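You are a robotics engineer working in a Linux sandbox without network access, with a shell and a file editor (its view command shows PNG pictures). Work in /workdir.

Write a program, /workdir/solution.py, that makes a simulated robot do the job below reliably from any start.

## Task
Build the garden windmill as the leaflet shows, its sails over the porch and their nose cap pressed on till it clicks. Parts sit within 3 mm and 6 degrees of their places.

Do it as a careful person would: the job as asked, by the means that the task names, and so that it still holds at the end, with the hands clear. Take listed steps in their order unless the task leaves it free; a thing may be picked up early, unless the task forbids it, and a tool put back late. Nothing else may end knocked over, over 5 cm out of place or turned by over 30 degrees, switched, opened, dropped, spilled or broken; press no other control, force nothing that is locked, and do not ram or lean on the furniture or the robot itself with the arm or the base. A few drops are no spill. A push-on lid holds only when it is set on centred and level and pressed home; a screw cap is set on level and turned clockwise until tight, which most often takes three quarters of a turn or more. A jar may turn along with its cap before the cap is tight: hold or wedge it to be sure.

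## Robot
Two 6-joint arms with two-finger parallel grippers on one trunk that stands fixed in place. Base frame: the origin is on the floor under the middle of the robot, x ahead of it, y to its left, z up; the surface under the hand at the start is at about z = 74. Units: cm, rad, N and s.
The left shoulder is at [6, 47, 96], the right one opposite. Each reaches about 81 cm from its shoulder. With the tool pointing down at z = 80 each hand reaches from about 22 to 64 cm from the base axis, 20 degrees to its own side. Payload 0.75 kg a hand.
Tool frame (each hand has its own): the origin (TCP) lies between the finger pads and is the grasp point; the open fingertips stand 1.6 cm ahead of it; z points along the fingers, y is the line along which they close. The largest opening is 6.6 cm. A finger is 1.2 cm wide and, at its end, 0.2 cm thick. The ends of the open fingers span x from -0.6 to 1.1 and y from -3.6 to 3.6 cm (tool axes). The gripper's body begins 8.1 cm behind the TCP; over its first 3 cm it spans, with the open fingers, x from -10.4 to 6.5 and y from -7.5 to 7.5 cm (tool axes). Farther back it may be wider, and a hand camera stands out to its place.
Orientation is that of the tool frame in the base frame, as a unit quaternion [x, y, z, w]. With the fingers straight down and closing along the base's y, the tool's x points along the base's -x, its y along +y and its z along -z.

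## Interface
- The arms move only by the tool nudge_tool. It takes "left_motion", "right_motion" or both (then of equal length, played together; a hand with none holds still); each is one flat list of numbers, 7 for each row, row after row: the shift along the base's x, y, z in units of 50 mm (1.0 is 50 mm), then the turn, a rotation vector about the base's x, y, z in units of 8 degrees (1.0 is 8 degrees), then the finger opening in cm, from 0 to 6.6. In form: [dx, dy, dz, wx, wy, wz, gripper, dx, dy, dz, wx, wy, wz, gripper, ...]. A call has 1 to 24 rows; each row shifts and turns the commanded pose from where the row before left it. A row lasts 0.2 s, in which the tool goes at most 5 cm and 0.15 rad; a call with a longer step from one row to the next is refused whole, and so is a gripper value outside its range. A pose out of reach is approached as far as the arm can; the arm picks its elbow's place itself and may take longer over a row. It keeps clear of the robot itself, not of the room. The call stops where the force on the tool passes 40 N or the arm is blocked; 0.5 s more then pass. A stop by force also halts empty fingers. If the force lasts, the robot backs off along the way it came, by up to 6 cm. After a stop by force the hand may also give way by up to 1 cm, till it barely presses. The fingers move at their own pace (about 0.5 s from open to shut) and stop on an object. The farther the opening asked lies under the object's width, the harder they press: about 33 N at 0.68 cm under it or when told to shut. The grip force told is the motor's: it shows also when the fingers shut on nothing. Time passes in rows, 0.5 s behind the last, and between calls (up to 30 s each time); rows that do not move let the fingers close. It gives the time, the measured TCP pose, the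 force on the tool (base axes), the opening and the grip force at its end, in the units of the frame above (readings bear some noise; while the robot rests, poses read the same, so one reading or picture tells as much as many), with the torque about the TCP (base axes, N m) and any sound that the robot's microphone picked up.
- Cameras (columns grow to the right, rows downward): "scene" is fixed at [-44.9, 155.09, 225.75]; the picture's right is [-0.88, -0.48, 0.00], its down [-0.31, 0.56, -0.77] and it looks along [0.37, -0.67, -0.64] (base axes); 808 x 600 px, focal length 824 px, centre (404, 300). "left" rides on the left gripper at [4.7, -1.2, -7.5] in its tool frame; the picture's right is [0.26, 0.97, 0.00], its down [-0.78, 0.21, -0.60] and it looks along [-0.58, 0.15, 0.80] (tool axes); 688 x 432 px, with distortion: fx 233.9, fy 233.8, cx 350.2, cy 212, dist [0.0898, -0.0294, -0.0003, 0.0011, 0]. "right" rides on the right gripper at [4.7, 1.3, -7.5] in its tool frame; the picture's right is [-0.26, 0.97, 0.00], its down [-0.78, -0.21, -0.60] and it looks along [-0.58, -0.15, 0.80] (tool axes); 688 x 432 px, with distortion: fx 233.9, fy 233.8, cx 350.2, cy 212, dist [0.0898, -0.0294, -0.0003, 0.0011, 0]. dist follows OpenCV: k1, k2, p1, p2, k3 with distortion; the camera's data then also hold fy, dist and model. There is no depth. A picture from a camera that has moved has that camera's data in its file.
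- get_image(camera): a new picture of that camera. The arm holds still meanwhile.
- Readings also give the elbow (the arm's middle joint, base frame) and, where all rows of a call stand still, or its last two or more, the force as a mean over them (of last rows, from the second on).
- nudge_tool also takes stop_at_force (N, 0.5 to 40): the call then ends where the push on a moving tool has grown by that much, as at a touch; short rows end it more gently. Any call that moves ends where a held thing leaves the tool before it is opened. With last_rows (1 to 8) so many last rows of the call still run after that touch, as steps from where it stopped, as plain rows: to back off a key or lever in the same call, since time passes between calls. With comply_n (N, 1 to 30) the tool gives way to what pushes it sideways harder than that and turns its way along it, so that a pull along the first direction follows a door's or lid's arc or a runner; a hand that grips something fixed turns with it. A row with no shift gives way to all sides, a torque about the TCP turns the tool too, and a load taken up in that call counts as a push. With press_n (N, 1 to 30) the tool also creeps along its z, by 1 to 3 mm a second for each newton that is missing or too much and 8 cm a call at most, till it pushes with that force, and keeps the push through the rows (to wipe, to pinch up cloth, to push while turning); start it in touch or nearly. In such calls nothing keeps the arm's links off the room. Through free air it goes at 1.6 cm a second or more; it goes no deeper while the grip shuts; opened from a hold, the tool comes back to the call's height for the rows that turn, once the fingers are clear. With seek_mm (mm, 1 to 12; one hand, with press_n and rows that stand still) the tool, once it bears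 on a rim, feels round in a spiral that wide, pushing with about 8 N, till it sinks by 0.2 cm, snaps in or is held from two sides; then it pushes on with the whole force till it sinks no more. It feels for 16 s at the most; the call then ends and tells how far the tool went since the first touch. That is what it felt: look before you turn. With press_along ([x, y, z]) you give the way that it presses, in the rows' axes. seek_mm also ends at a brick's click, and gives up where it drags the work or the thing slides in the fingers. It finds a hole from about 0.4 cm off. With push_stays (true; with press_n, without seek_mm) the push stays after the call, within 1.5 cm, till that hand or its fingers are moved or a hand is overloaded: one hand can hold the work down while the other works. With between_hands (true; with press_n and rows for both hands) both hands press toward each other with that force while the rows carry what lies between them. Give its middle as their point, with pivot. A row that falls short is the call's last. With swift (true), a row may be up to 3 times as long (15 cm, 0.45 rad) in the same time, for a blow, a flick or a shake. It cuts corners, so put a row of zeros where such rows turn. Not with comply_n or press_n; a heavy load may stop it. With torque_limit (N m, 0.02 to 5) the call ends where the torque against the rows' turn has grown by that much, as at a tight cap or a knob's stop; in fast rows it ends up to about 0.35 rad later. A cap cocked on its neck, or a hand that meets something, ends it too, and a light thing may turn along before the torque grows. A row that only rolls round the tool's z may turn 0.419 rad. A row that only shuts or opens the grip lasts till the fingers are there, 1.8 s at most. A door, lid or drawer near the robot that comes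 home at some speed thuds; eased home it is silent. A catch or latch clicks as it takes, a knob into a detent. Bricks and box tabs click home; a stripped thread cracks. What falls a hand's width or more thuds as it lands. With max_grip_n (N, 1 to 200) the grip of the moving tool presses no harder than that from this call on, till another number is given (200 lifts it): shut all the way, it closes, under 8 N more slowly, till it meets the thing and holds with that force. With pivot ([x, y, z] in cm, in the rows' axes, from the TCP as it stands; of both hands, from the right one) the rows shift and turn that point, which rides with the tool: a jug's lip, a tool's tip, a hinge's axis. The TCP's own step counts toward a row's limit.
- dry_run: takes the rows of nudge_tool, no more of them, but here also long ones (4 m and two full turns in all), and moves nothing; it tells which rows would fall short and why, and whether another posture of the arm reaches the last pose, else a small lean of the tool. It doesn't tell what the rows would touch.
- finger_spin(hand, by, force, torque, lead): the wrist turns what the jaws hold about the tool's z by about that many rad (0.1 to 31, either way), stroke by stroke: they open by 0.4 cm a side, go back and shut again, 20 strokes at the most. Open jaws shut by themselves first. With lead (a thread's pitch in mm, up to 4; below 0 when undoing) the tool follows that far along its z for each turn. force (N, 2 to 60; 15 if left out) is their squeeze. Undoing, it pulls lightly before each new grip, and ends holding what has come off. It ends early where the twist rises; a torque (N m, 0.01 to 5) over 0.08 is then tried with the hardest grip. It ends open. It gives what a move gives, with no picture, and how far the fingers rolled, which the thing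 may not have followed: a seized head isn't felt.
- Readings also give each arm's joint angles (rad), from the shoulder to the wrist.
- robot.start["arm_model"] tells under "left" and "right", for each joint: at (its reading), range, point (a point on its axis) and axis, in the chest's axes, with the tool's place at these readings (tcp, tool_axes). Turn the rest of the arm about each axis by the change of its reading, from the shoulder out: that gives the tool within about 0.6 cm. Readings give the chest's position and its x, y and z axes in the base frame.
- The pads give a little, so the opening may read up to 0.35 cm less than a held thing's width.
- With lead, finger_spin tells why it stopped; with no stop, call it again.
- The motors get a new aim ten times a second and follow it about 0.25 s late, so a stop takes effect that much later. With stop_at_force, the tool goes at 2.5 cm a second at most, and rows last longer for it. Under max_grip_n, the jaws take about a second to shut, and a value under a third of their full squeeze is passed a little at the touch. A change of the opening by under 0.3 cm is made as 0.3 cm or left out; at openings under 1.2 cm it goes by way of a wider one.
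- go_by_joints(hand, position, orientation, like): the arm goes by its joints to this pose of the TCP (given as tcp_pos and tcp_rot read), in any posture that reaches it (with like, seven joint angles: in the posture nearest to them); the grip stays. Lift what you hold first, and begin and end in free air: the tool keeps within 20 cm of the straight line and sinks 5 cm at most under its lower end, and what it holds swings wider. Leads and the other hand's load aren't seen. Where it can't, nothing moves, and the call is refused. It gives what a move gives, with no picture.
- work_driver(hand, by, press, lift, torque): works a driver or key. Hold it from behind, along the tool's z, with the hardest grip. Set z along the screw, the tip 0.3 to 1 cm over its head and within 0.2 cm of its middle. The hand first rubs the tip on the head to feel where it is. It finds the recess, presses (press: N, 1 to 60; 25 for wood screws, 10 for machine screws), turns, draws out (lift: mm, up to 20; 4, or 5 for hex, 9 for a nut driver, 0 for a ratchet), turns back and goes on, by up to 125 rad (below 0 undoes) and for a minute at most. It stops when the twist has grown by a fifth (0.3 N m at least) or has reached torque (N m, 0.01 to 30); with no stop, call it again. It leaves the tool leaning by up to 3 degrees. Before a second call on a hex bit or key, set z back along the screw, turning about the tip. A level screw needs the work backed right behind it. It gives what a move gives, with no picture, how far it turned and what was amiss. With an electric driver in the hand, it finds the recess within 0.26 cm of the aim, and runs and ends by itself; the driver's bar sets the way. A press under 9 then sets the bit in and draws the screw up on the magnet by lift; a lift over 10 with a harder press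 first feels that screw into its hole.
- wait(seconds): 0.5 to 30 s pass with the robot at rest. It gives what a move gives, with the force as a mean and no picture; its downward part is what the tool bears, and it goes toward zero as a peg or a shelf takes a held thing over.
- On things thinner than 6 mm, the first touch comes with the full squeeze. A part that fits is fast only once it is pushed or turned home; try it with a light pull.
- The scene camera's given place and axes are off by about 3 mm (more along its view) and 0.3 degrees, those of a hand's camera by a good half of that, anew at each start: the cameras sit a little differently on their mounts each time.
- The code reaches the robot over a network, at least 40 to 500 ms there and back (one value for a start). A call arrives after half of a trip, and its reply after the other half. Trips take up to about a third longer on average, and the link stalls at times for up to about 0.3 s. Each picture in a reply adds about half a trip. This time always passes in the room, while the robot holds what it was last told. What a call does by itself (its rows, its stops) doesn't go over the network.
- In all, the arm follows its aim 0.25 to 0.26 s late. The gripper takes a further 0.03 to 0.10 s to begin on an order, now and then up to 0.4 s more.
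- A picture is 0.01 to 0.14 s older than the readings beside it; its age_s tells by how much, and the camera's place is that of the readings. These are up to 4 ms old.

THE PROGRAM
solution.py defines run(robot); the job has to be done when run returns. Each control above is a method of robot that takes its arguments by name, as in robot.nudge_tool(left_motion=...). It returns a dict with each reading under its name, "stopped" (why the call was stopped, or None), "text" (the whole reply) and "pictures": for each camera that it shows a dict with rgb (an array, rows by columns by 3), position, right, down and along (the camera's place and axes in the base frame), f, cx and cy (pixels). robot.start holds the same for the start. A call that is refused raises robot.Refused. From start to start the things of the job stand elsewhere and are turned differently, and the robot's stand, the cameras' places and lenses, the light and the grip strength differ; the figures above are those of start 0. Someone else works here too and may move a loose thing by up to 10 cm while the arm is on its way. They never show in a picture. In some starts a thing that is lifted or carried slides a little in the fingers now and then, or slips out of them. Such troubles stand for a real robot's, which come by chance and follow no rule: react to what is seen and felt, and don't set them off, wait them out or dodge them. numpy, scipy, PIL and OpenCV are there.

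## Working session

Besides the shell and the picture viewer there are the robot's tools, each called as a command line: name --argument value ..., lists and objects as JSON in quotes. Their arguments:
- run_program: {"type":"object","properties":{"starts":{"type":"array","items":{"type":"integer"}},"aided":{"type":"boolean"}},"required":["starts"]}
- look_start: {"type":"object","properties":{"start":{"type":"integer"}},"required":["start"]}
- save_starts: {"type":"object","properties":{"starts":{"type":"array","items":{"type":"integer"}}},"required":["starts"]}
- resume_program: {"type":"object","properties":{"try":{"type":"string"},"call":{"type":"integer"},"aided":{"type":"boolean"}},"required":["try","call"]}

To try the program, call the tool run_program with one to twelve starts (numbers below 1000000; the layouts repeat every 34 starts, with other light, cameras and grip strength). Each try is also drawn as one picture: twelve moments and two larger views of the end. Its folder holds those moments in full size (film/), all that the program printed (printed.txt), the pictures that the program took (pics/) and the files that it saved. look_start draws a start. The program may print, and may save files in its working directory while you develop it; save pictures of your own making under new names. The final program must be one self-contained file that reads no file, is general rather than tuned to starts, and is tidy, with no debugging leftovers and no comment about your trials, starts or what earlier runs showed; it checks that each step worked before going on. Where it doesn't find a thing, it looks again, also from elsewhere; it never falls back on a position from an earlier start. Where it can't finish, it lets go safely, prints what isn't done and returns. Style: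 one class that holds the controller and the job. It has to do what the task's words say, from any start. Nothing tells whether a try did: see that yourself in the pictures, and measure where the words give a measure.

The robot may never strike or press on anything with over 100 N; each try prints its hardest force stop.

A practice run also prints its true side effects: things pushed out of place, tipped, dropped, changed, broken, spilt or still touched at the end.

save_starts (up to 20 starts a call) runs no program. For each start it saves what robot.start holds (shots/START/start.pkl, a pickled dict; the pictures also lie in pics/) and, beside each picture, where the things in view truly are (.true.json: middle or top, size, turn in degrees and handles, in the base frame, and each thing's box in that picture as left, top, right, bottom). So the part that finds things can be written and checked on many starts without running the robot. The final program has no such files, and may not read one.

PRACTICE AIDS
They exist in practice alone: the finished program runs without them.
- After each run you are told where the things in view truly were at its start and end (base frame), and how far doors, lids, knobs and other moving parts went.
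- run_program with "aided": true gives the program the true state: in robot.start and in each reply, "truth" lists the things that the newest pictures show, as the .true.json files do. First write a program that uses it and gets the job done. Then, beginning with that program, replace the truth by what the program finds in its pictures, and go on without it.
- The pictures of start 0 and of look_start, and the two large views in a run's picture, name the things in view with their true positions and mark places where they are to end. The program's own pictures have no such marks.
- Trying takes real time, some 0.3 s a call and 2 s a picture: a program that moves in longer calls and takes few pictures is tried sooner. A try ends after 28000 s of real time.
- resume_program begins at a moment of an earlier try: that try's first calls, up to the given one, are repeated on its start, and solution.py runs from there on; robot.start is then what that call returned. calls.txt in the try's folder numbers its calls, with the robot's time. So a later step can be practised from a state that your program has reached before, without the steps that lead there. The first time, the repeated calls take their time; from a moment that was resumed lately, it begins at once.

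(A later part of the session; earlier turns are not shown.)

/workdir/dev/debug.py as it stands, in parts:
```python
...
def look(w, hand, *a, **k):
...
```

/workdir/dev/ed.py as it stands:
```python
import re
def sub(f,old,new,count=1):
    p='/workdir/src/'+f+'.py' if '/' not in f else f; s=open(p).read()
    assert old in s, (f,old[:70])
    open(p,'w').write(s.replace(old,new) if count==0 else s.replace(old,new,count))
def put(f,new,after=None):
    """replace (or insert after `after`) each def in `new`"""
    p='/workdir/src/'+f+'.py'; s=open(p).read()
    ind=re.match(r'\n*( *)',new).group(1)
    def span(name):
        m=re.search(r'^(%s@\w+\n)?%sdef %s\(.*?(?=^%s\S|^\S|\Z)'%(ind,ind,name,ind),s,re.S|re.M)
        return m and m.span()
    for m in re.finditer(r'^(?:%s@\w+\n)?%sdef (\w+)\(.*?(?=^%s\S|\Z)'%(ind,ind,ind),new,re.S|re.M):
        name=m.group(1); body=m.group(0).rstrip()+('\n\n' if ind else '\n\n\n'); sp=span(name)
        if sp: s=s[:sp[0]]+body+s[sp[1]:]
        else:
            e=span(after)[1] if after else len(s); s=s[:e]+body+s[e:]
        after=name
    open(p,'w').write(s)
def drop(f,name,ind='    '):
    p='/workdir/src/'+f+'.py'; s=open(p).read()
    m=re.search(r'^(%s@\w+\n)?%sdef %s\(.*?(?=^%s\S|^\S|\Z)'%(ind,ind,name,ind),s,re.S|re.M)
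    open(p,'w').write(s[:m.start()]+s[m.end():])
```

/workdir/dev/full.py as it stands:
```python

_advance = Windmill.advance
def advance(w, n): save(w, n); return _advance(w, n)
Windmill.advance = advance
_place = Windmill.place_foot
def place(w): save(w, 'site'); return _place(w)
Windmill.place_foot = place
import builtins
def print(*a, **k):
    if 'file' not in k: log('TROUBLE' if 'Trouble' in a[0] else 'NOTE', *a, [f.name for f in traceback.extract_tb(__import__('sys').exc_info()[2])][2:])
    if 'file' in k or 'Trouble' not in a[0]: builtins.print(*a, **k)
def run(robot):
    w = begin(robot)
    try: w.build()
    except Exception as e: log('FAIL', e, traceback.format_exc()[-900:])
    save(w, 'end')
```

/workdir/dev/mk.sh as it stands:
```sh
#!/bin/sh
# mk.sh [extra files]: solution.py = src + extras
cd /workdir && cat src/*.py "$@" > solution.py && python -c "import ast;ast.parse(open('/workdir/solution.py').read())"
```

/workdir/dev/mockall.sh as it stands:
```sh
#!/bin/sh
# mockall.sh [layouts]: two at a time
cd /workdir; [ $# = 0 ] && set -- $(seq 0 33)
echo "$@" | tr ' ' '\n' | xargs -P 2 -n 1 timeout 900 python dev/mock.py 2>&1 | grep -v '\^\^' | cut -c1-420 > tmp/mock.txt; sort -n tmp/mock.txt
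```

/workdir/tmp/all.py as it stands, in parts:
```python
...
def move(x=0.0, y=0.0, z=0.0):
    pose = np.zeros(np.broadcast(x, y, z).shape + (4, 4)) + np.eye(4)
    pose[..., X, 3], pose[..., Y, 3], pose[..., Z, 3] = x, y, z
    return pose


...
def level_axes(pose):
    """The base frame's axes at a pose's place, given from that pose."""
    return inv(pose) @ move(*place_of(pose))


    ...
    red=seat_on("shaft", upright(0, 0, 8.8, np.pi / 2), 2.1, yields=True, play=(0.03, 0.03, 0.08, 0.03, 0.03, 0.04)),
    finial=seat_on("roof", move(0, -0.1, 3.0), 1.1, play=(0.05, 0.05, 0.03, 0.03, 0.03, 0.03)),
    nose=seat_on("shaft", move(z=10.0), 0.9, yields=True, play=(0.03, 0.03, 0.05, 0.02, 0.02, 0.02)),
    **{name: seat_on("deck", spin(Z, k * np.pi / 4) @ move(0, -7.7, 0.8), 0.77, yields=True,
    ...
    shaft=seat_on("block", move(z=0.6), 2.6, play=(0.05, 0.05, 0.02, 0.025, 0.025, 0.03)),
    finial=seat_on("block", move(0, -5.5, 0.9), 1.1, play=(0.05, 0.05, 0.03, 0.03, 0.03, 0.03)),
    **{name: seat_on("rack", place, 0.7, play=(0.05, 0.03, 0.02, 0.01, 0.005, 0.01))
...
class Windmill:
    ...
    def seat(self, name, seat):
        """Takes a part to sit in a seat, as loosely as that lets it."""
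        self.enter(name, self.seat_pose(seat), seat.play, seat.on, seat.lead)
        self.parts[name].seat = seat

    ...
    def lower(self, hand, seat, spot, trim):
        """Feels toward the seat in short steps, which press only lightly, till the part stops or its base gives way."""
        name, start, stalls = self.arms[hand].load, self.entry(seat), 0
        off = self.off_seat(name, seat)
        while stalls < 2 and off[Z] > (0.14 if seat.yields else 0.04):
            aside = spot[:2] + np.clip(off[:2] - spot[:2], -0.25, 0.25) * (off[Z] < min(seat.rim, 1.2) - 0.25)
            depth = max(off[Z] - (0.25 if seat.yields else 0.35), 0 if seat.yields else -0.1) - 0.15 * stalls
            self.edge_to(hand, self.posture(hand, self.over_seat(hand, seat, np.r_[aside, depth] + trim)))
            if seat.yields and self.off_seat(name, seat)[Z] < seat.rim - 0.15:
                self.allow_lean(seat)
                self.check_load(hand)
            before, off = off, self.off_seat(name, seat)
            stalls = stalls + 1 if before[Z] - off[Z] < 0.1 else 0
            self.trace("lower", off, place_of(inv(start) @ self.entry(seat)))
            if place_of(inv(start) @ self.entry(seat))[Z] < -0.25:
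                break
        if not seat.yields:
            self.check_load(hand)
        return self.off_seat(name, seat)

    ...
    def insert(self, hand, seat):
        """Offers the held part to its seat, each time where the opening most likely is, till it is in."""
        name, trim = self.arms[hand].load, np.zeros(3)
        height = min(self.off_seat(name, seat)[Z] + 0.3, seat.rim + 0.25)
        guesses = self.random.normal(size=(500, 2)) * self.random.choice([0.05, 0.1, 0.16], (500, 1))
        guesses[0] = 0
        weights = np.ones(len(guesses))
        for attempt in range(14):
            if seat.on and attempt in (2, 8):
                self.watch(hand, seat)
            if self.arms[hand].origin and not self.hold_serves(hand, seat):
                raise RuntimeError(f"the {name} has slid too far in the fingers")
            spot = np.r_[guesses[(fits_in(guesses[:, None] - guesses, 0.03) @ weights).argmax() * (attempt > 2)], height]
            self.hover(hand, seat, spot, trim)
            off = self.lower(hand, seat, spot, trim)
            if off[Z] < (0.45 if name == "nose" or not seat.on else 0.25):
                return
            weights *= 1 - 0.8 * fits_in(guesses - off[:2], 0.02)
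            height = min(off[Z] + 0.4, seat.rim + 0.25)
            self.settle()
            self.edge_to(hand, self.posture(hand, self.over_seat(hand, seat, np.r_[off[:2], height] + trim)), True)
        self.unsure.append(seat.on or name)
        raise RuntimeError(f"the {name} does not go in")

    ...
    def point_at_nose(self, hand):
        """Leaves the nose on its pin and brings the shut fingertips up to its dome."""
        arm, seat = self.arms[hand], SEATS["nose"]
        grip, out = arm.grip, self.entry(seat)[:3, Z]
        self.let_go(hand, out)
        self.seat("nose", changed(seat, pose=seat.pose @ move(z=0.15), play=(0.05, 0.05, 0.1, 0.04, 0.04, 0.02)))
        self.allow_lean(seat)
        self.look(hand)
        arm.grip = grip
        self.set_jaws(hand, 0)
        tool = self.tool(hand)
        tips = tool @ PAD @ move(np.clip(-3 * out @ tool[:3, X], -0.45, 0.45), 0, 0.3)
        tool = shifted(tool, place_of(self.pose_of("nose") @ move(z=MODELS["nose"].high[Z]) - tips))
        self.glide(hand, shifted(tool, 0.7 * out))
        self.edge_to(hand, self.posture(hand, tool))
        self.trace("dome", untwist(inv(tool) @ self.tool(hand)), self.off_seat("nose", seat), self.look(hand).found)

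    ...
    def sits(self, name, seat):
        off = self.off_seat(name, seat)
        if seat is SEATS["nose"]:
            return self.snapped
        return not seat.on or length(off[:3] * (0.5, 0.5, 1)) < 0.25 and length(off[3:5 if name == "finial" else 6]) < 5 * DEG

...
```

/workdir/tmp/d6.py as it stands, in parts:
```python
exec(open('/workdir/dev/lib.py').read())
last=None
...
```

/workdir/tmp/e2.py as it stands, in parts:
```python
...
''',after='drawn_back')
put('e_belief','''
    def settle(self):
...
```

```bash
cd /workdir; cat > tmp/e.py <<'E'
import sys; sys.path.insert(0,'/workdir/dev')
from ed import *
put('e_belief','''
def seat_on(base, pose, rim, lead=np.eye(4), aside=(0, 0), yields=False, drop=0, enough=0.25,
            play=(0.03, 0.03, 0.015, 0.002, 0.002, 0.016)):
    """A part's place on another.

    The part comes in against the z of `lead`, which are axes on it, from a start that may lie aside, and may first
    touch `rim` short of its place. A base that yields tips under a light push. The part goes the last `drop` by its
    own weight, and counts as in from `enough` on. `play` is how loosely it sits.
    """
    return Bag(on=base, pose=pose, rim=rim, lead=lead, start=np.r_[aside, rim + 2], yields=yields,
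               short=drop + 0.1 * yields, enough=enough, play=play)


def spot_at(pose):
    return seat_on(None, pose, 0.1, level_axes(pose), enough=0.45, play=(0.3, 0.3, 0.02, 0.002, 0.002, 0.05))


def finial_hole(base, pose):
    return seat_on(base, pose, 1.1, drop=0.3, enough=0.55, play=(0.05, 0.05, 0.03, 0.03, 0.03, 0.03))
''')
sub('e_belief','seat_on("roof", move(0, -0.1, 3.0), 1.1, play=(0.05, 0.05, 0.03, 0.03, 0.03, 0.03))','finial_hole("roof", move(0, -0.1, 3.0))')
sub('e_belief','seat_on("block", move(0, -5.5, 0.9), 1.1, play=(0.05, 0.05, 0.03, 0.03, 0.03, 0.03))','finial_hole("block", move(0, -5.5, 0.9))')
sub('e_belief','0.9, yields=True, play','0.9, yields=True, enough=0.45, play')
sub('h_job','off[Z] > (0.14 if seat.yields else 0.04)','off[Z] > seat.short + 0.04')
sub('h_job','0 if seat.yields else -0.1)','seat.short - 0.1)')
sub('h_job','(0.45 if name == "nose" or not seat.on else 0.25)','seat.enough')
sub('h_job',', self.look(hand).found)',')')
E
python tmp/e.py; dev/mk.sh dev/debug.py dev/full.py; dev/mockall.sh 12 28; python -c "
import cv2; i=cv2.imread('runs/040_start98/film.png'); print(i.shape)"
```

```text
12 calls 946 52s carries 25 slides 3 missing [] [] 0
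28 calls 852 52s carries 23 slides 1 missing [] [] 0
(1000, 1280, 3)
```

View /workdir/runs/040_start98/film.png

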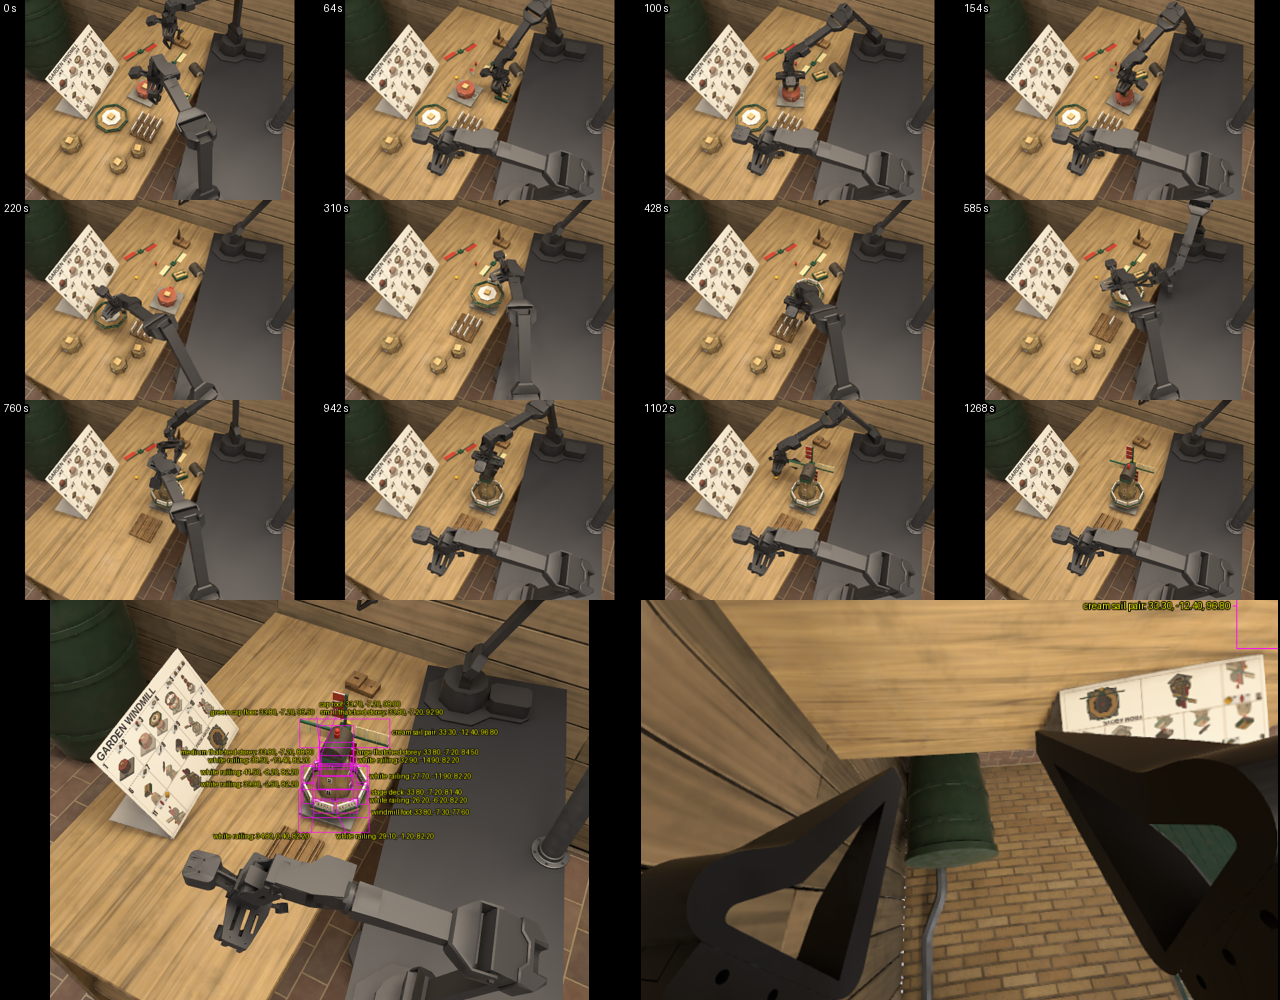

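run_program --starts '[82,83,84,85,86,87,88,89,90,91,92,93]'

```text
start 82: the program ran to its end; ended at 862 s after 543 calls; force stops 1, the hardest at 40 N; side effects: mill stage is still touched; picture: runs/041_start82/film.png
truly, at the start (base frame, cm): windmill foot middle [52.0, -3.1, 77.6], turned -99.0 degrees; porch middle [51.0, 25.3, 75.9], turned -30.0 degrees; stage deck middle [64.7, 13.1, 75.6], turned -101.0 degrees; white railing middle [38.5, 20.9, 76.6], turned -106.0 degrees; white railing middle [36.6, 14.2, 76.6], turned -106.0 degrees; white railing middle [41.8, 20.0, 76.6], turned -106.0 degrees; white railing middle [39.8, 13.3, 76.6], turned -106.0 degrees; white railing middle [45.1, 19.0, 76.6], turned -106.0 degrees; white railing middle [43.1, 12.3, 76.6], turned -106.0 degrees; white railing middle [48.3, 18.0, 76.6], turned -106.0 degrees; white railing middle [46.4, 11.3, 76.6], turned -106.0 degrees; large thatched storey middle [74.9, 30.9, 76.9], turned -105.0 degrees; medium thatched storey middle [59.1, 32.9, 76.8], turned -72.0 degrees; small thatched storey middle [49.5, 42.2, 76.7], turned -96.0 degrees; green cap floor middle [34.7, -4.1, 75.3], turned -73.0 degrees; windshaft middle [34.8, -29.7, 80.0], turned -115.0 degrees
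truly, at the end (base frame, cm): windmill foot middle [36.1, -3.2, 77.6], turned -23.0 degrees; porch middle [33.9, -8.4, 77.3], turned -23.0 degrees; stage deck middle [25.2, -11.1, 80.8], turned 23.0 degrees; white railing middle [23.4, -4.0, 82.8], turned -157.0 degrees; white railing middle [19.7, -7.9, 84.8], turned 68.0 degrees; white railing middle [41.8, 19.9, 76.6], turned -106.0 degrees; white railing middle [39.8, 13.2, 76.6], turned -106.0 degrees; white railing middle [45.1, 19.0, 76.6], turned -106.0 degrees; white railing middle [43.1, 12.3, 76.6], turned -106.0 degrees; white railing middle [48.3, 18.0, 76.6], turned -106.0 degrees; white railing middle [30.6, -7.8, 78.1], turned -77.0 degrees; large thatched storey middle [74.9, 30.9, 76.9], turned -105.0 degrees; medium thatched storey middle [59.1, 32.9, 76.8], turned -72.0 degrees; small thatched storey middle [49.5, 42.2, 76.7], turned -96.0 degrees; green cap floor middle [43.5, -51.5, 75.3], turned 15.0 degrees; windshaft middle [34.8, -29.7, 80.0], turned -114.0 degrees

start 83: the program ran to its end; ended at 1900 s after 1212 calls; force stops 0; side effects: none; picture: runs/041_start83/film.png
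truly, at the start (base frame, cm): windmill foot middle [55.6, -3.9, 77.6], turned 12.0 degrees; porch middle [41.1, -10.2, 75.9], turned -160.0 degrees; stage deck middle [55.9, 19.5, 75.6], turned 173.0 degrees; white railing middle [34.0, 26.7, 76.6], turned -133.0 degrees; white railing middle [29.2, 21.6, 76.6], turned -133.0 degrees; white railing middle [36.5, 24.4, 76.6], turned -133.0 degrees; white railing middle [31.7, 19.3, 76.6], turned -133.0 degrees; white railing middle [39.0, 22.1, 76.6], turned -133.0 degrees; white railing middle [34.2, 17.0, 76.6], turned -133.0 degrees; white railing middle [41.5, 19.7, 76.6], turned -133.0 degrees; white railing middle [36.7, 14.6, 76.6], turned -133.0 degrees; large thatched storey middle [61.7, 38.3, 76.9], turned -172.0 degrees; medium thatched storey middle [47.3, 51.1, 76.8], turned 42.0 degrees; small thatched storey middle [31.8, 46.6, 76.7], turned 27.0 degrees; green cap floor middle [30.7, 0.9, 75.3], turned 24.0 degrees; windshaft middle [30.8, -38.6, 80.0], turned -87.0 degrees
truly, at the end (base frame, cm): windmill foot middle [40.0, 1.6, 77.6], turned -1.0 degrees; stage deck middle [40.0, 1.6, 81.4], turned 90.0 degrees; white railing middle [34.5, -3.8, 82.2], turned -44.0 degrees; white railing middle [32.3, 1.6, 82.2], turned 90.0 degrees; white railing middle [34.5, 7.0, 82.2], turned 45.0 degrees; white railing middle [39.9, 9.3, 82.2], turned -180.0 degrees; white railing middle [45.4, 7.1, 82.2], turned -45.0 degrees; large thatched storey middle [40.0, 1.7, 84.5], turned 90.0 degrees; medium thatched storey middle [40.0, 1.6, 88.8], turned -180.0 degrees; small thatched storey middle [40.1, 1.6, 92.9], turned 90.0 degrees; green cap floor middle [40.0, 1.7, 95.5], turned -1.0 degrees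; windshaft middle [40.0, -0.8, 96.8], turned -1.0 degrees; cap roof middle [40.0, 1.7, 98.0], turned -2.0 degrees; cream sail pair middle [39.9, -3.6, 96.8], turned 0.0 degrees; red sail pair middle [39.9, -4.8, 96.8], turned -85.0 degrees; red finial middle [40.0, 1.5, 100.9], turned 78.0 degrees
The windmill is built and its nose cap has clicked.

start 84: the program ran to its end; ended at 1689 s after 1417 calls; force stops 0; side effects: none; picture: runs/041_start84/film.png
truly, at the start (base frame, cm): windmill foot middle [49.8, -6.5, 77.6], turned 172.0 degrees; porch middle [31.7, 3.0, 75.9], turned -151.0 degrees; stage deck middle [63.1, 11.9, 75.6], turned -109.0 degrees; white railing middle [35.5, 17.4, 76.6], turned -104.0 degrees; white railing middle [33.8, 10.6, 76.6], turned -104.0 degrees; white railing middle [38.8, 16.6, 76.6], turned -104.0 degrees; white railing middle [37.1, 9.8, 76.6], turned -104.0 degrees; white railing middle [42.1, 15.8, 76.6], turned -104.0 degrees; white railing middle [40.4, 9.0, 76.6], turned -104.0 degrees; white railing middle [45.4, 15.0, 76.6], turned -104.0 degrees; white railing middle [43.7, 8.2, 76.6], turned -104.0 degrees; large thatched storey middle [74.3, 35.0, 76.9], turned -66.0 degrees; medium thatched storey middle [50.6, 35.9, 76.8], turned 3.0 degrees; small thatched storey middle [39.0, 30.4, 76.7], turned -100.0 degrees; green cap floor middle [34.1, -14.6, 75.3], turned -110.0 degrees; windshaft middle [31.8, -44.0, 80.0], turned -99.0 degrees
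truly, at the end (base frame, cm): windmill foot middle [37.0, -7.8, 77.6], turned 2.0 degrees; stage deck middle [37.0, -7.8, 81.4], turned -179.0 degrees; white railing middle [37.1, -15.5, 82.2], turned -179.0 degrees; white railing middle [42.5, -13.2, 82.2], turned -134.0 degrees; white railing middle [44.7, -7.7, 82.2], turned -89.0 degrees; white railing middle [42.4, -2.3, 82.2], turned -44.0 degrees; white railing middle [36.9, -0.1, 82.2], turned 1.0 degrees; white railing middle [31.5, -2.4, 82.2], turned -134.0 degrees; white railing middle [29.3, -7.9, 82.2], turned -89.0 degrees; white railing middle [31.6, -13.3, 82.2], turned -44.0 degrees; large thatched storey middle [37.0, -7.8, 84.5], turned -179.0 degrees; medium thatched storey middle [37.0, -7.7, 88.8], turned 1.0 degrees; small thatched storey middle [37.0, -7.8, 92.9], turned 91.0 degrees; green cap floor middle [37.0, -7.7, 95.5], turned 2.0 degrees; cap roof middle [36.9, -7.7, 98.0], turned 2.0 degrees; cream sail pair middle [37.1, -13.0, 96.8], turned -178.0 degrees
The windmill is built and its nose cap has clicked.

start 85: the program ran to its end; ended at 1264 s after 1022 calls; force stops 0; side effects: none; picture: runs/041_start85/film.png
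truly, at the start (base frame, cm): windmill foot middle [58.9, -8.4, 77.6], turned 58.0 degrees; porch middle [32.5, -22.8, 75.9], turned -154.0 degrees; stage deck middle [60.3, 15.4, 75.6], turned -93.0 degrees; white railing middle [32.8, 19.5, 76.6], turned -93.0 degrees; white railing middle [32.5, 12.5, 76.6], turned -93.0 degrees; white railing middle [36.2, 19.3, 76.6], turned -93.0 degrees; white railing middle [35.9, 12.3, 76.6], turned -93.0 degrees; white railing middle [39.6, 19.1, 76.6], turned -93.0 degrees; white railing middle [39.3, 12.2, 76.6], turned -93.0 degrees; white railing middle [43.0, 19.0, 76.6], turned -93.0 degrees; white railing middle [42.7, 12.0, 76.6], turned -93.0 degrees; large thatched storey middle [52.5, 42.4, 76.9], turned -91.0 degrees; medium thatched storey middle [47.4, 31.6, 76.8], turned -89.0 degrees; small thatched storey middle [33.6, 33.6, 76.7], turned -33.0 degrees; green cap floor middle [36.1, -10.9, 75.3], turned -2.0 degrees; windshaft middle [37.4, -47.6, 80.0], turned -106.0 degrees
truly, at the end (base frame, cm): windmill foot middle [35.6, -0.6, 77.6], turned 0.0 degrees; stage deck middle [35.7, -0.6, 81.4], turned -179.0 degrees; white railing middle [30.3, -6.1, 82.2], turned 136.0 degrees; white railing middle [27.9, -0.7, 82.2], turned -89.0 degrees; white railing middle [30.1, 4.8, 82.2], turned 46.0 degrees; white railing middle [35.6, 7.1, 82.2], turned -179.0 degrees; white railing middle [41.1, 4.9, 82.2], turned 136.0 degrees; white railing middle [43.3, -0.5, 82.2], turned -89.0 degrees; white railing middle [41.1, -6.0, 82.2], turned 46.0 degrees; large thatched storey middle [35.7, -0.6, 84.5], turned -89.0 degrees; medium thatched storey middle [35.7, -0.6, 88.8], turned 91.0 degrees; small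 thatched storey middle [35.8, -0.7, 92.9], turned 90.0 degrees; green cap floor middle [35.8, -0.6, 95.5], turned -1.0 degrees; cap roof middle [35.8, -0.6, 98.0], turned -1.0 degrees; cream sail pair middle [35.7, -5.8, 96.8], turned 179.0 degrees; red sail pair middle [35.7, -7.0, 96.8], turned 99.0 degrees
The windmill is built and its nose cap has clicked.

start 86: the program ran to its end; ended at 479 s after 258 calls; force stops 0; side effects: none; picture: runs/041_start86/film.png
truly, at the start (base frame, cm): windmill foot middle [50.2, -5.1, 77.6], turned -75.0 degrees; porch middle [36.6, -15.6, 75.9], turned -87.0 degrees; stage deck middle [55.2, 14.8, 75.6], turned -80.0 degrees; white railing middle [27.4, 15.4, 76.6], turned -93.0 degrees; white railing middle [27.0, 8.4, 76.6], turned -93.0 degrees; white railing middle [30.8, 15.2, 76.6], turned -93.0 degrees; white railing middle [30.4, 8.2, 76.6], turned -93.0 degrees; white railing middle [34.2, 15.0, 76.6], turned -93.0 degrees; white railing middle [33.8, 8.0, 76.6], turned -93.0 degrees; white railing middle [37.6, 14.8, 76.6], turned -93.0 degrees; white railing middle [37.2, 7.8, 76.6], turned -93.0 degrees; large thatched storey middle [59.6, 35.3, 76.9], turned 153.0 degrees; medium thatched storey middle [36.6, 31.6, 76.8], turned 106.0 degrees; small thatched storey middle [26.8, 28.0, 76.7], turned 95.0 degrees; green cap floor middle [36.4, -27.1, 75.3], turned 167.0 degrees; windshaft middle [52.9, -49.4, 80.0], turned -96.0 degrees
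truly, at the end (base frame, cm): windmill foot middle [50.2, -5.1, 77.6], turned -75.0 degrees; porch middle [44.7, -6.6, 77.3], turned -75.0 degrees; stage deck middle [50.2, -5.2, 81.4], turned -165.0 degrees; white railing middle [27.3, 15.4, 76.6], turned -93.0 degrees; white railing middle [27.0, 8.4, 76.6], turned -93.0 degrees; white railing middle [52.2, -12.6, 82.2], turned -165.0 degrees; white railing middle [56.9, -9.1, 82.2], turned -120.0 degrees; white railing middle [34.1, 15.0, 76.6], turned -93.0 degrees; white railing middle [33.8, 8.0, 76.6], turned -93.0 degrees; white railing middle [37.5, 14.9, 76.6], turned -93.0 degrees; white railing middle [37.2, 7.9, 76.6], turned -93.0 degrees; large thatched storey middle [59.6, 35.3, 76.9], turned 153.0 degrees; medium thatched storey middle [36.6, 31.6, 76.8], turned 106.0 degrees; small thatched storey middle [26.8, 28.0, 76.7], turned 95.0 degrees; green cap floor middle [36.4, -27.1, 75.3], turned 167.0 degrees; windshaft middle [52.8, -49.2, 80.0], turned -98.0 degrees
Not done: railing 5, railing 2, railing 6, railing 1, railing 7, railing 8, large, medium, small, floor, shaft, roof, cream, red, nose, finial.

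start 87: the program ran to its end; ended at 1472 s after 1135 calls; force stops 0; side effects: none; picture: runs/041_start87/film.png
truly, at the start (base frame, cm): windmill foot middle [43.0, 8.5, 77.6], turned 62.0 degrees; porch middle [37.6, 26.8, 75.9], turned 110.0 degrees; stage deck middle [49.5, 31.0, 75.6], turned -76.0 degrees; white railing middle [22.1, 29.8, 76.6], turned -78.0 degrees; white railing middle [23.6, 23.0, 76.6], turned -78.0 degrees; white railing middle [25.5, 30.5, 76.6], turned -78.0 degrees; white railing middle [26.9, 23.7, 76.6], turned -78.0 degrees; white railing middle [28.8, 31.2, 76.6], turned -78.0 degrees; white railing middle [30.2, 24.4, 76.6], turned -78.0 degrees; white railing middle [32.1, 32.0, 76.6], turned -78.0 degrees; white railing middle [33.6, 25.1, 76.6], turned -78.0 degrees; large thatched storey middle [52.5, 48.6, 76.9], turned 57.0 degrees; medium thatched storey middle [35.3, 50.7, 76.8], turned 164.0 degrees; small thatched storey middle [22.7, 48.8, 76.7], turned -30.0 degrees; green cap floor middle [57.0, -33.5, 75.3], turned 88.0 degrees; windshaft middle [40.2, -26.9, 80.0], turned -100.0 degrees
truly, at the end (base frame, cm): windmill foot middle [33.8, 9.1, 77.6], turned -55.0 degrees; porch middle [29.1, 5.9, 77.3], turned -55.0 degrees; stage deck middle [33.8, 9.2, 81.4], turned 35.0 degrees; white railing middle [26.2, 10.5, 82.2], turned -100.0 degrees; white railing middle [29.3, 15.5, 82.2], turned 35.0 degrees; white railing middle [35.1, 16.8, 82.2], turned -9.0 degrees; white railing middle [41.4, 7.8, 82.2], turned 80.0 degrees; white railing middle [38.3, 2.9, 82.2], turned -145.0 degrees; white railing middle [32.6, 1.6, 82.2], turned 170.0 degrees; white railing middle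 [27.5, 4.7, 82.2], turned -54.0 degrees; large thatched storey middle [33.8, 9.2, 84.5], turned -145.0 degrees; medium thatched storey middle [33.8, 9.2, 88.8], turned 35.0 degrees; small thatched storey middle [33.8, 9.2, 92.9], turned -146.0 degrees; green cap floor middle [33.9, 9.3, 95.5], turned -56.0 degrees; cap roof middle [33.9, 9.2, 98.0], turned -56.0 degrees; cream sail pair middle [29.5, 6.4, 96.8], turned -56.0 degrees
The windmill is built and its nose cap has clicked.

start 88: the program ran to its end; ended at 1330 s after 1078 calls; force stops 0; side effects: none; picture: runs/041_start88/film.png
truly, at the start (base frame, cm): windmill foot middle [46.1, -1.0, 77.6], turned 22.0 degrees; porch middle [32.8, 6.1, 75.9], turned -133.0 degrees; stage deck middle [48.9, 20.2, 75.6], turned -100.0 degrees; white railing middle [21.7, 21.8, 76.6], turned -77.0 degrees; white railing middle [23.4, 15.0, 76.6], turned -77.0 degrees; white railing middle [25.0, 22.6, 76.6], turned -77.0 degrees; white railing middle [26.7, 15.8, 76.6], turned -77.0 degrees; white railing middle [28.3, 23.4, 76.6], turned -77.0 degrees; white railing middle [30.0, 16.5, 76.6], turned -77.0 degrees; white railing middle [31.6, 24.1, 76.6], turned -77.0 degrees; white railing middle [33.3, 17.3, 76.6], turned -77.0 degrees; large thatched storey middle [55.8, 38.8, 76.9], turned -27.0 degrees; medium thatched storey middle [39.6, 51.1, 76.8], turned 27.0 degrees; small thatched storey middle [40.6, 36.0, 76.7], turned 54.0 degrees; green cap floor middle [29.7, -12.5, 75.3], turned -65.0 degrees; windshaft middle [34.8, -36.9, 80.0], turned -73.0 degrees
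truly, at the end (base frame, cm): windmill foot middle [30.6, 2.2, 77.6], turned 22.0 degrees; stage deck middle [30.6, 2.2, 81.4], turned -159.0 degrees; white railing middle [27.5, -4.8, 82.2], turned 156.0 degrees; white railing middle [23.5, -0.6, 82.2], turned -68.0 degrees; white railing middle [23.6, 5.4, 82.2], turned -114.0 degrees; white railing middle [27.9, 9.4, 82.2], turned 21.0 degrees; white railing middle [33.7, 9.3, 82.2], turned -24.0 degrees; white railing middle [37.8, 5.0, 82.2], turned -69.0 degrees; white railing middle [37.7, -0.9, 82.2], turned 66.0 degrees; white railing middle [33.4, -4.9, 82.2], turned -159.0 degrees; large thatched storey middle [30.6, 2.2, 84.5], turned -69.0 degrees; medium thatched storey middle [30.6, 2.1, 88.8], turned -158.0 degrees; small thatched storey middle [30.6, 2.1, 92.9], turned 112.0 degrees; green cap floor middle [30.5, 2.2, 95.5], turned 22.0 degrees; windshaft middle [31.4, -0.1, 96.8], turned 22.0 degrees; cap roof middle [30.5, 2.2, 98.0], turned 21.0 degrees
The windmill is built and its nose cap has clicked.

start 89: the program ran to its end; ended at 1225 s after 1094 calls; force stops 0; side effects: none; picture: runs/041_start89/film.png
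truly, at the start (base frame, cm): windmill foot middle [55.3, -6.5, 77.6], turned -94.0 degrees; porch middle [44.6, 5.9, 75.9], turned 40.0 degrees; stage deck middle [59.7, 19.9, 75.6], turned -148.0 degrees; white railing middle [26.6, 13.4, 76.6], turned -92.0 degrees; white railing middle [26.3, 6.4, 76.6], turned -92.0 degrees; white railing middle [30.0, 13.3, 76.6], turned -92.0 degrees; white railing middle [29.7, 6.3, 76.6], turned -92.0 degrees; white railing middle [33.4, 13.1, 76.6], turned -92.0 degrees; white railing middle [33.1, 6.1, 76.6], turned -92.0 degrees; white railing middle [36.8, 13.0, 76.6], turned -92.0 degrees; white railing middle [36.5, 6.0, 76.6], turned -92.0 degrees; large thatched storey middle [55.8, 38.1, 76.9], turned -74.0 degrees; medium thatched storey middle [33.1, 26.3, 76.8], turned -83.0 degrees; small thatched storey middle [36.3, 43.0, 76.7], turned 66.0 degrees; green cap floor middle [30.5, -25.0, 75.3], turned 111.0 degrees; windshaft middle [38.2, -39.9, 80.0], turned -80.0 degrees
truly, at the end (base frame, cm): windmill foot middle [34.0, -7.5, 77.6], turned 0.0 degrees; stage deck middle [34.0, -7.5, 81.4], turned 178.0 degrees; white railing middle [33.7, -15.2, 82.2], turned -2.0 degrees; white railing middle [39.3, -13.0, 82.2], turned -136.0 degrees; white railing middle [41.7, -7.6, 82.2], turned -91.0 degrees; white railing middle [39.6, -2.2, 82.2], turned -47.0 degrees; white railing middle [34.2, 0.2, 82.2], turned 178.0 degrees; white railing middle [28.7, -1.9, 82.2], turned 43.0 degrees; white railing middle [26.3, -7.2, 82.2], turned 88.0 degrees; white railing middle [28.3, -12.7, 82.2], turned 133.0 degrees; large thatched storey middle [34.0, -7.4, 84.5], turned -92.0 degrees; medium thatched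 storey middle [33.9, -7.4, 88.8], turned 88.0 degrees; small thatched storey middle [33.9, -7.4, 92.9], turned 179.0 degrees; green cap floor middle [33.9, -7.3, 95.5], turned 0.0 degrees; cap roof middle [33.9, -7.4, 98.0], turned 1.0 degrees; cream sail pair middle [33.9, -12.6, 96.8], turned 0.0 degrees
The windmill is built and its nose cap has clicked.

start 90: the program ran to its end; ended at 1753 s after 1205 calls; force stops 0; side effects: none; picture: runs/041_start90/film.png
truly, at the start (base frame, cm): windmill foot middle [60.6, -8.5, 77.6], turned -81.0 degrees; porch middle [43.2, -16.2, 75.9], turned -154.0 degrees; stage deck middle [70.5, 13.2, 75.6], turned -104.0 degrees; white railing middle [39.1, 17.0, 76.6], turned -102.0 degrees; white railing middle [37.6, 10.2, 76.6], turned -102.0 degrees; white railing middle [42.4, 16.3, 76.6], turned -102.0 degrees; white railing middle [40.9, 9.4, 76.6], turned -102.0 degrees; white railing middle [45.7, 15.5, 76.6], turned -102.0 degrees; white railing middle [44.2, 8.7, 76.6], turned -102.0 degrees; white railing middle [49.0, 14.8, 76.6], turned -102.0 degrees; white railing middle [47.5, 8.0, 76.6], turned -102.0 degrees; large thatched storey middle [75.5, 28.5, 76.9], turned 154.0 degrees; medium thatched storey middle [61.0, 34.1, 76.8], turned -172.0 degrees; small thatched storey middle [45.8, 26.5, 76.7], turned 51.0 degrees; green cap floor middle [33.8, -17.2, 75.3], turned 168.0 degrees; windshaft middle [31.2, -46.4, 80.0], turned -107.0 degrees
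truly, at the end (base frame, cm): windmill foot middle [39.1, -7.0, 77.6], turned -3.0 degrees; stage deck middle [39.2, -7.0, 81.4], turned 177.0 degrees; white railing middle [38.8, -14.6, 82.2], turned 177.0 degrees; white railing middle [44.3, -12.7, 82.2], turned -137.0 degrees; white railing middle [46.8, -7.4, 82.2], turned -93.0 degrees; white railing middle [44.9, -1.8, 82.2], turned -48.0 degrees; white railing middle [39.5, 0.7, 82.2], turned -3.0 degrees; white railing middle [34.0, -1.3, 82.2], turned -138.0 degrees; white railing middle [31.5, -6.5, 82.2], turned -92.0 degrees; white railing middle [33.5, -12.1, 82.2], turned -47.0 degrees; large thatched storey middle [39.2, -7.0, 84.5], turned 87.0 degrees; medium thatched storey middle [39.2, -7.0, 88.8], turned 177.0 degrees; small thatched storey middle [39.2, -7.0, 92.9], turned -94.0 degrees; green cap floor middle [39.3, -6.9, 95.5], turned -5.0 degrees; cap roof middle [39.2, -6.9, 98.0], turned -6.0 degrees; cream sail pair middle [38.8, -12.2, 96.8], turned 175.0 degrees
The windmill is built and its nose cap has clicked.

start 91: the program ran to its end; ended at 1470 s after 1075 calls; force stops 0; side effects: none; picture: runs/041_start91/film.png
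truly, at the start (base frame, cm): windmill foot middle [41.7, -1.7, 77.6], turned 160.0 degrees; porch middle [21.8, -25.7, 75.9], turned 11.0 degrees; stage deck middle [47.5, 23.6, 75.6], turned -90.0 degrees; white railing middle [24.4, 21.8, 76.6], turned -79.0 degrees; white railing middle [25.7, 14.9, 76.6], turned -79.0 degrees; white railing middle [27.8, 22.4, 76.6], turned -79.0 degrees; white railing middle [29.1, 15.5, 76.6], turned -79.0 degrees; white railing middle [31.1, 23.0, 76.6], turned -79.0 degrees; white railing middle [32.4, 16.2, 76.6], turned -79.0 degrees; white railing middle [34.5, 23.7, 76.6], turned -79.0 degrees; white railing middle [35.8, 16.8, 76.6], turned -79.0 degrees; large thatched storey middle [49.6, 46.0, 76.9], turned 27.0 degrees; medium thatched storey middle [32.7, 48.8, 76.8], turned 14.0 degrees; small thatched storey middle [27.7, 34.3, 76.7], turned 7.0 degrees; green cap floor middle [29.8, -17.1, 75.3], turned -82.0 degrees; windshaft middle [30.5, -39.9, 80.0], turned -77.0 degrees
truly, at the end (base frame, cm): windmill foot middle [33.3, -0.9, 77.6], turned 0.0 degrees; stage deck middle [33.3, -0.9, 81.4], turned -90.0 degrees; white railing middle [33.3, -8.6, 82.2], turned 0.0 degrees; white railing middle [38.8, -6.3, 82.2], turned -134.0 degrees; white railing middle [40.9, -0.9, 82.2], turned 91.0 degrees; white railing middle [38.7, 4.5, 82.2], turned -45.0 degrees; white railing middle [33.2, 6.8, 82.2], turned -180.0 degrees; white railing middle [27.8, 4.5, 82.2], turned 45.0 degrees; white railing middle [25.5, -0.9, 82.2], turned -90.0 degrees; white railing middle [27.9, -6.4, 82.2], turned 135.0 degrees; large thatched storey middle [33.2, -0.9, 84.5], turned -89.0 degrees; medium thatched storey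 middle [33.2, -0.9, 88.8], turned -179.0 degrees; small thatched storey middle [33.2, -0.9, 92.9], turned -180.0 degrees; green cap floor middle [33.3, -0.8, 95.5], turned 0.0 degrees; cap roof middle [33.3, -0.9, 98.0], turned -1.0 degrees; cream sail pair middle [33.3, -6.1, 96.8], turned -180.0 degrees
The windmill is built and its nose cap has clicked.

start 92: the program ran to its end; ended at 1328 s after 1100 calls; force stops 0; side effects: none; picture: runs/041_start92/film.png
truly, at the start (base frame, cm): windmill foot middle [61.5, -12.1, 77.6], turned 106.0 degrees; porch middle [38.8, -15.4, 75.9], turned -87.0 degrees; stage deck middle [57.4, 6.7, 75.6], turned 13.0 degrees; white railing middle [28.1, 1.1, 76.6], turned -84.0 degrees; white railing middle [28.8, -5.9, 76.6], turned -84.0 degrees; white railing middle [31.4, 1.4, 76.6], turned -84.0 degrees; white railing middle [32.2, -5.5, 76.6], turned -84.0 degrees; white railing middle [34.8, 1.8, 76.6], turned -84.0 degrees; white railing middle [35.6, -5.2, 76.6], turned -84.0 degrees; white railing middle [38.2, 2.2, 76.6], turned -84.0 degrees; white railing middle [39.0, -4.8, 76.6], turned -84.0 degrees; large thatched storey middle [60.0, 28.4, 76.9], turned -71.0 degrees; medium thatched storey middle [38.3, 24.9, 76.8], turned -148.0 degrees; small thatched storey middle [36.3, 13.4, 76.7], turned 94.0 degrees; green cap floor middle [48.6, -16.9, 75.3], turned 27.0 degrees; windshaft middle [45.5, -59.5, 80.0], turned -97.0 degrees
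truly, at the end (base frame, cm): windmill foot middle [36.0, -19.2, 77.6], turned 2.0 degrees; porch middle [36.3, -24.9, 77.3], turned 2.0 degrees; stage deck middle [36.0, -19.2, 81.4], turned 3.0 degrees; white railing middle [36.4, -26.8, 82.2], turned 3.0 degrees; white railing middle [41.7, -24.4, 82.2], turned -132.0 degrees; white railing middle [43.7, -18.8, 82.2], turned -87.0 degrees; white railing middle [41.2, -13.5, 82.2], turned -42.0 degrees; white railing middle [35.7, -11.5, 82.2], turned -177.0 degrees; white railing middle [30.3, -14.0, 82.2], turned 48.0 degrees; white railing middle [28.4, -19.6, 82.2], turned 93.0 degrees; white railing middle [30.9, -24.8, 82.2], turned -42.0 degrees; large thatched storey middle [36.1, -19.1, 84.5], turned -87.0 degrees; medium thatched storey middle [36.1, -19.2, 88.8], turned 93.0 degrees; small thatched storey middle [36.1, -19.2, 92.9], turned 93.0 degrees; green cap floor middle [36.1, -19.1, 95.5], turned 3.0 degrees; cap roof middle [36.0, -19.2, 98.0], turned 3.0 degrees
The windmill is built and its nose cap has clicked.

start 93: the program ran to its end; ended at 2826 s after 1637 calls; force stops 0; side effects: none; picture: runs/041_start93/film.png
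truly, at the start (base frame, cm): windmill foot middle [43.3, -5.7, 77.6], turned -90.0 degrees; stage deck middle [53.7, 22.4, 75.6], turned -72.0 degrees; white railing middle [29.9, 16.4, 76.6], turned -87.0 degrees; white railing middle [30.2, 9.4, 76.6], turned -87.0 degrees; white railing middle [33.3, 16.6, 76.6], turned -87.0 degrees; white railing middle [33.6, 9.6, 76.6], turned -87.0 degrees; white railing middle [36.7, 16.7, 76.6], turned -87.0 degrees; white railing middle [37.0, 9.7, 76.6], turned -87.0 degrees; white railing middle [40.1, 16.9, 76.6], turned -87.0 degrees; white railing middle [40.4, 9.9, 76.6], turned -87.0 degrees; large thatched storey middle [56.6, 42.6, 76.9], turned 102.0 degrees; medium thatched storey middle [44.6, 40.5, 76.8], turned 3.0 degrees; small thatched storey middle [30.1, 28.9, 76.7], turned -141.0 degrees; green cap floor middle [59.6, -44.2, 75.3], turned 22.0 degrees; windshaft middle [50.3, -42.8, 80.0], turned -80.0 degrees; cap roof middle [43.4, -26.8, 76.0], turned -68.0 degrees
truly, at the end (base frame, cm): windmill foot middle [39.2, -6.4, 77.6], turned 20.0 degrees; stage deck middle [39.2, -6.4, 81.4], turned -160.0 degrees; white railing middle [36.2, -30.3, 74.2], turned -121.0 degrees; white railing middle [33.4, -8.7, 81.6], turned -70.0 degrees; white railing middle [33.4, -3.4, 81.4], turned 65.0 degrees; white railing middle [36.5, 0.9, 82.2], turned -160.0 degrees; white railing middle [42.5, 0.6, 82.2], turned 155.0 degrees; white railing middle [46.4, -3.7, 82.2], turned -70.0 degrees; white railing middle [45.0, -8.9, 81.4], turned 65.0 degrees; white railing middle [41.0, -12.3, 81.6], turned -160.0 degrees; large thatched storey middle [39.2, -6.3, 84.5], turned 110.0 degrees; medium thatched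 storey middle [39.2, -6.3, 88.8], turned -161.0 degrees; small thatched storey middle [39.3, -6.4, 92.9], turned 109.0 degrees; green cap floor middle [39.3, -6.3, 95.5], turned 19.0 degrees; cap roof middle [39.3, -6.3, 98.0], turned 19.0 degrees; cream sail pair middle [41.1, -11.3, 96.8], turned 19.0 degrees
Not done: railing 1, railing 8, railing 2, railing 7, railing 6.
```

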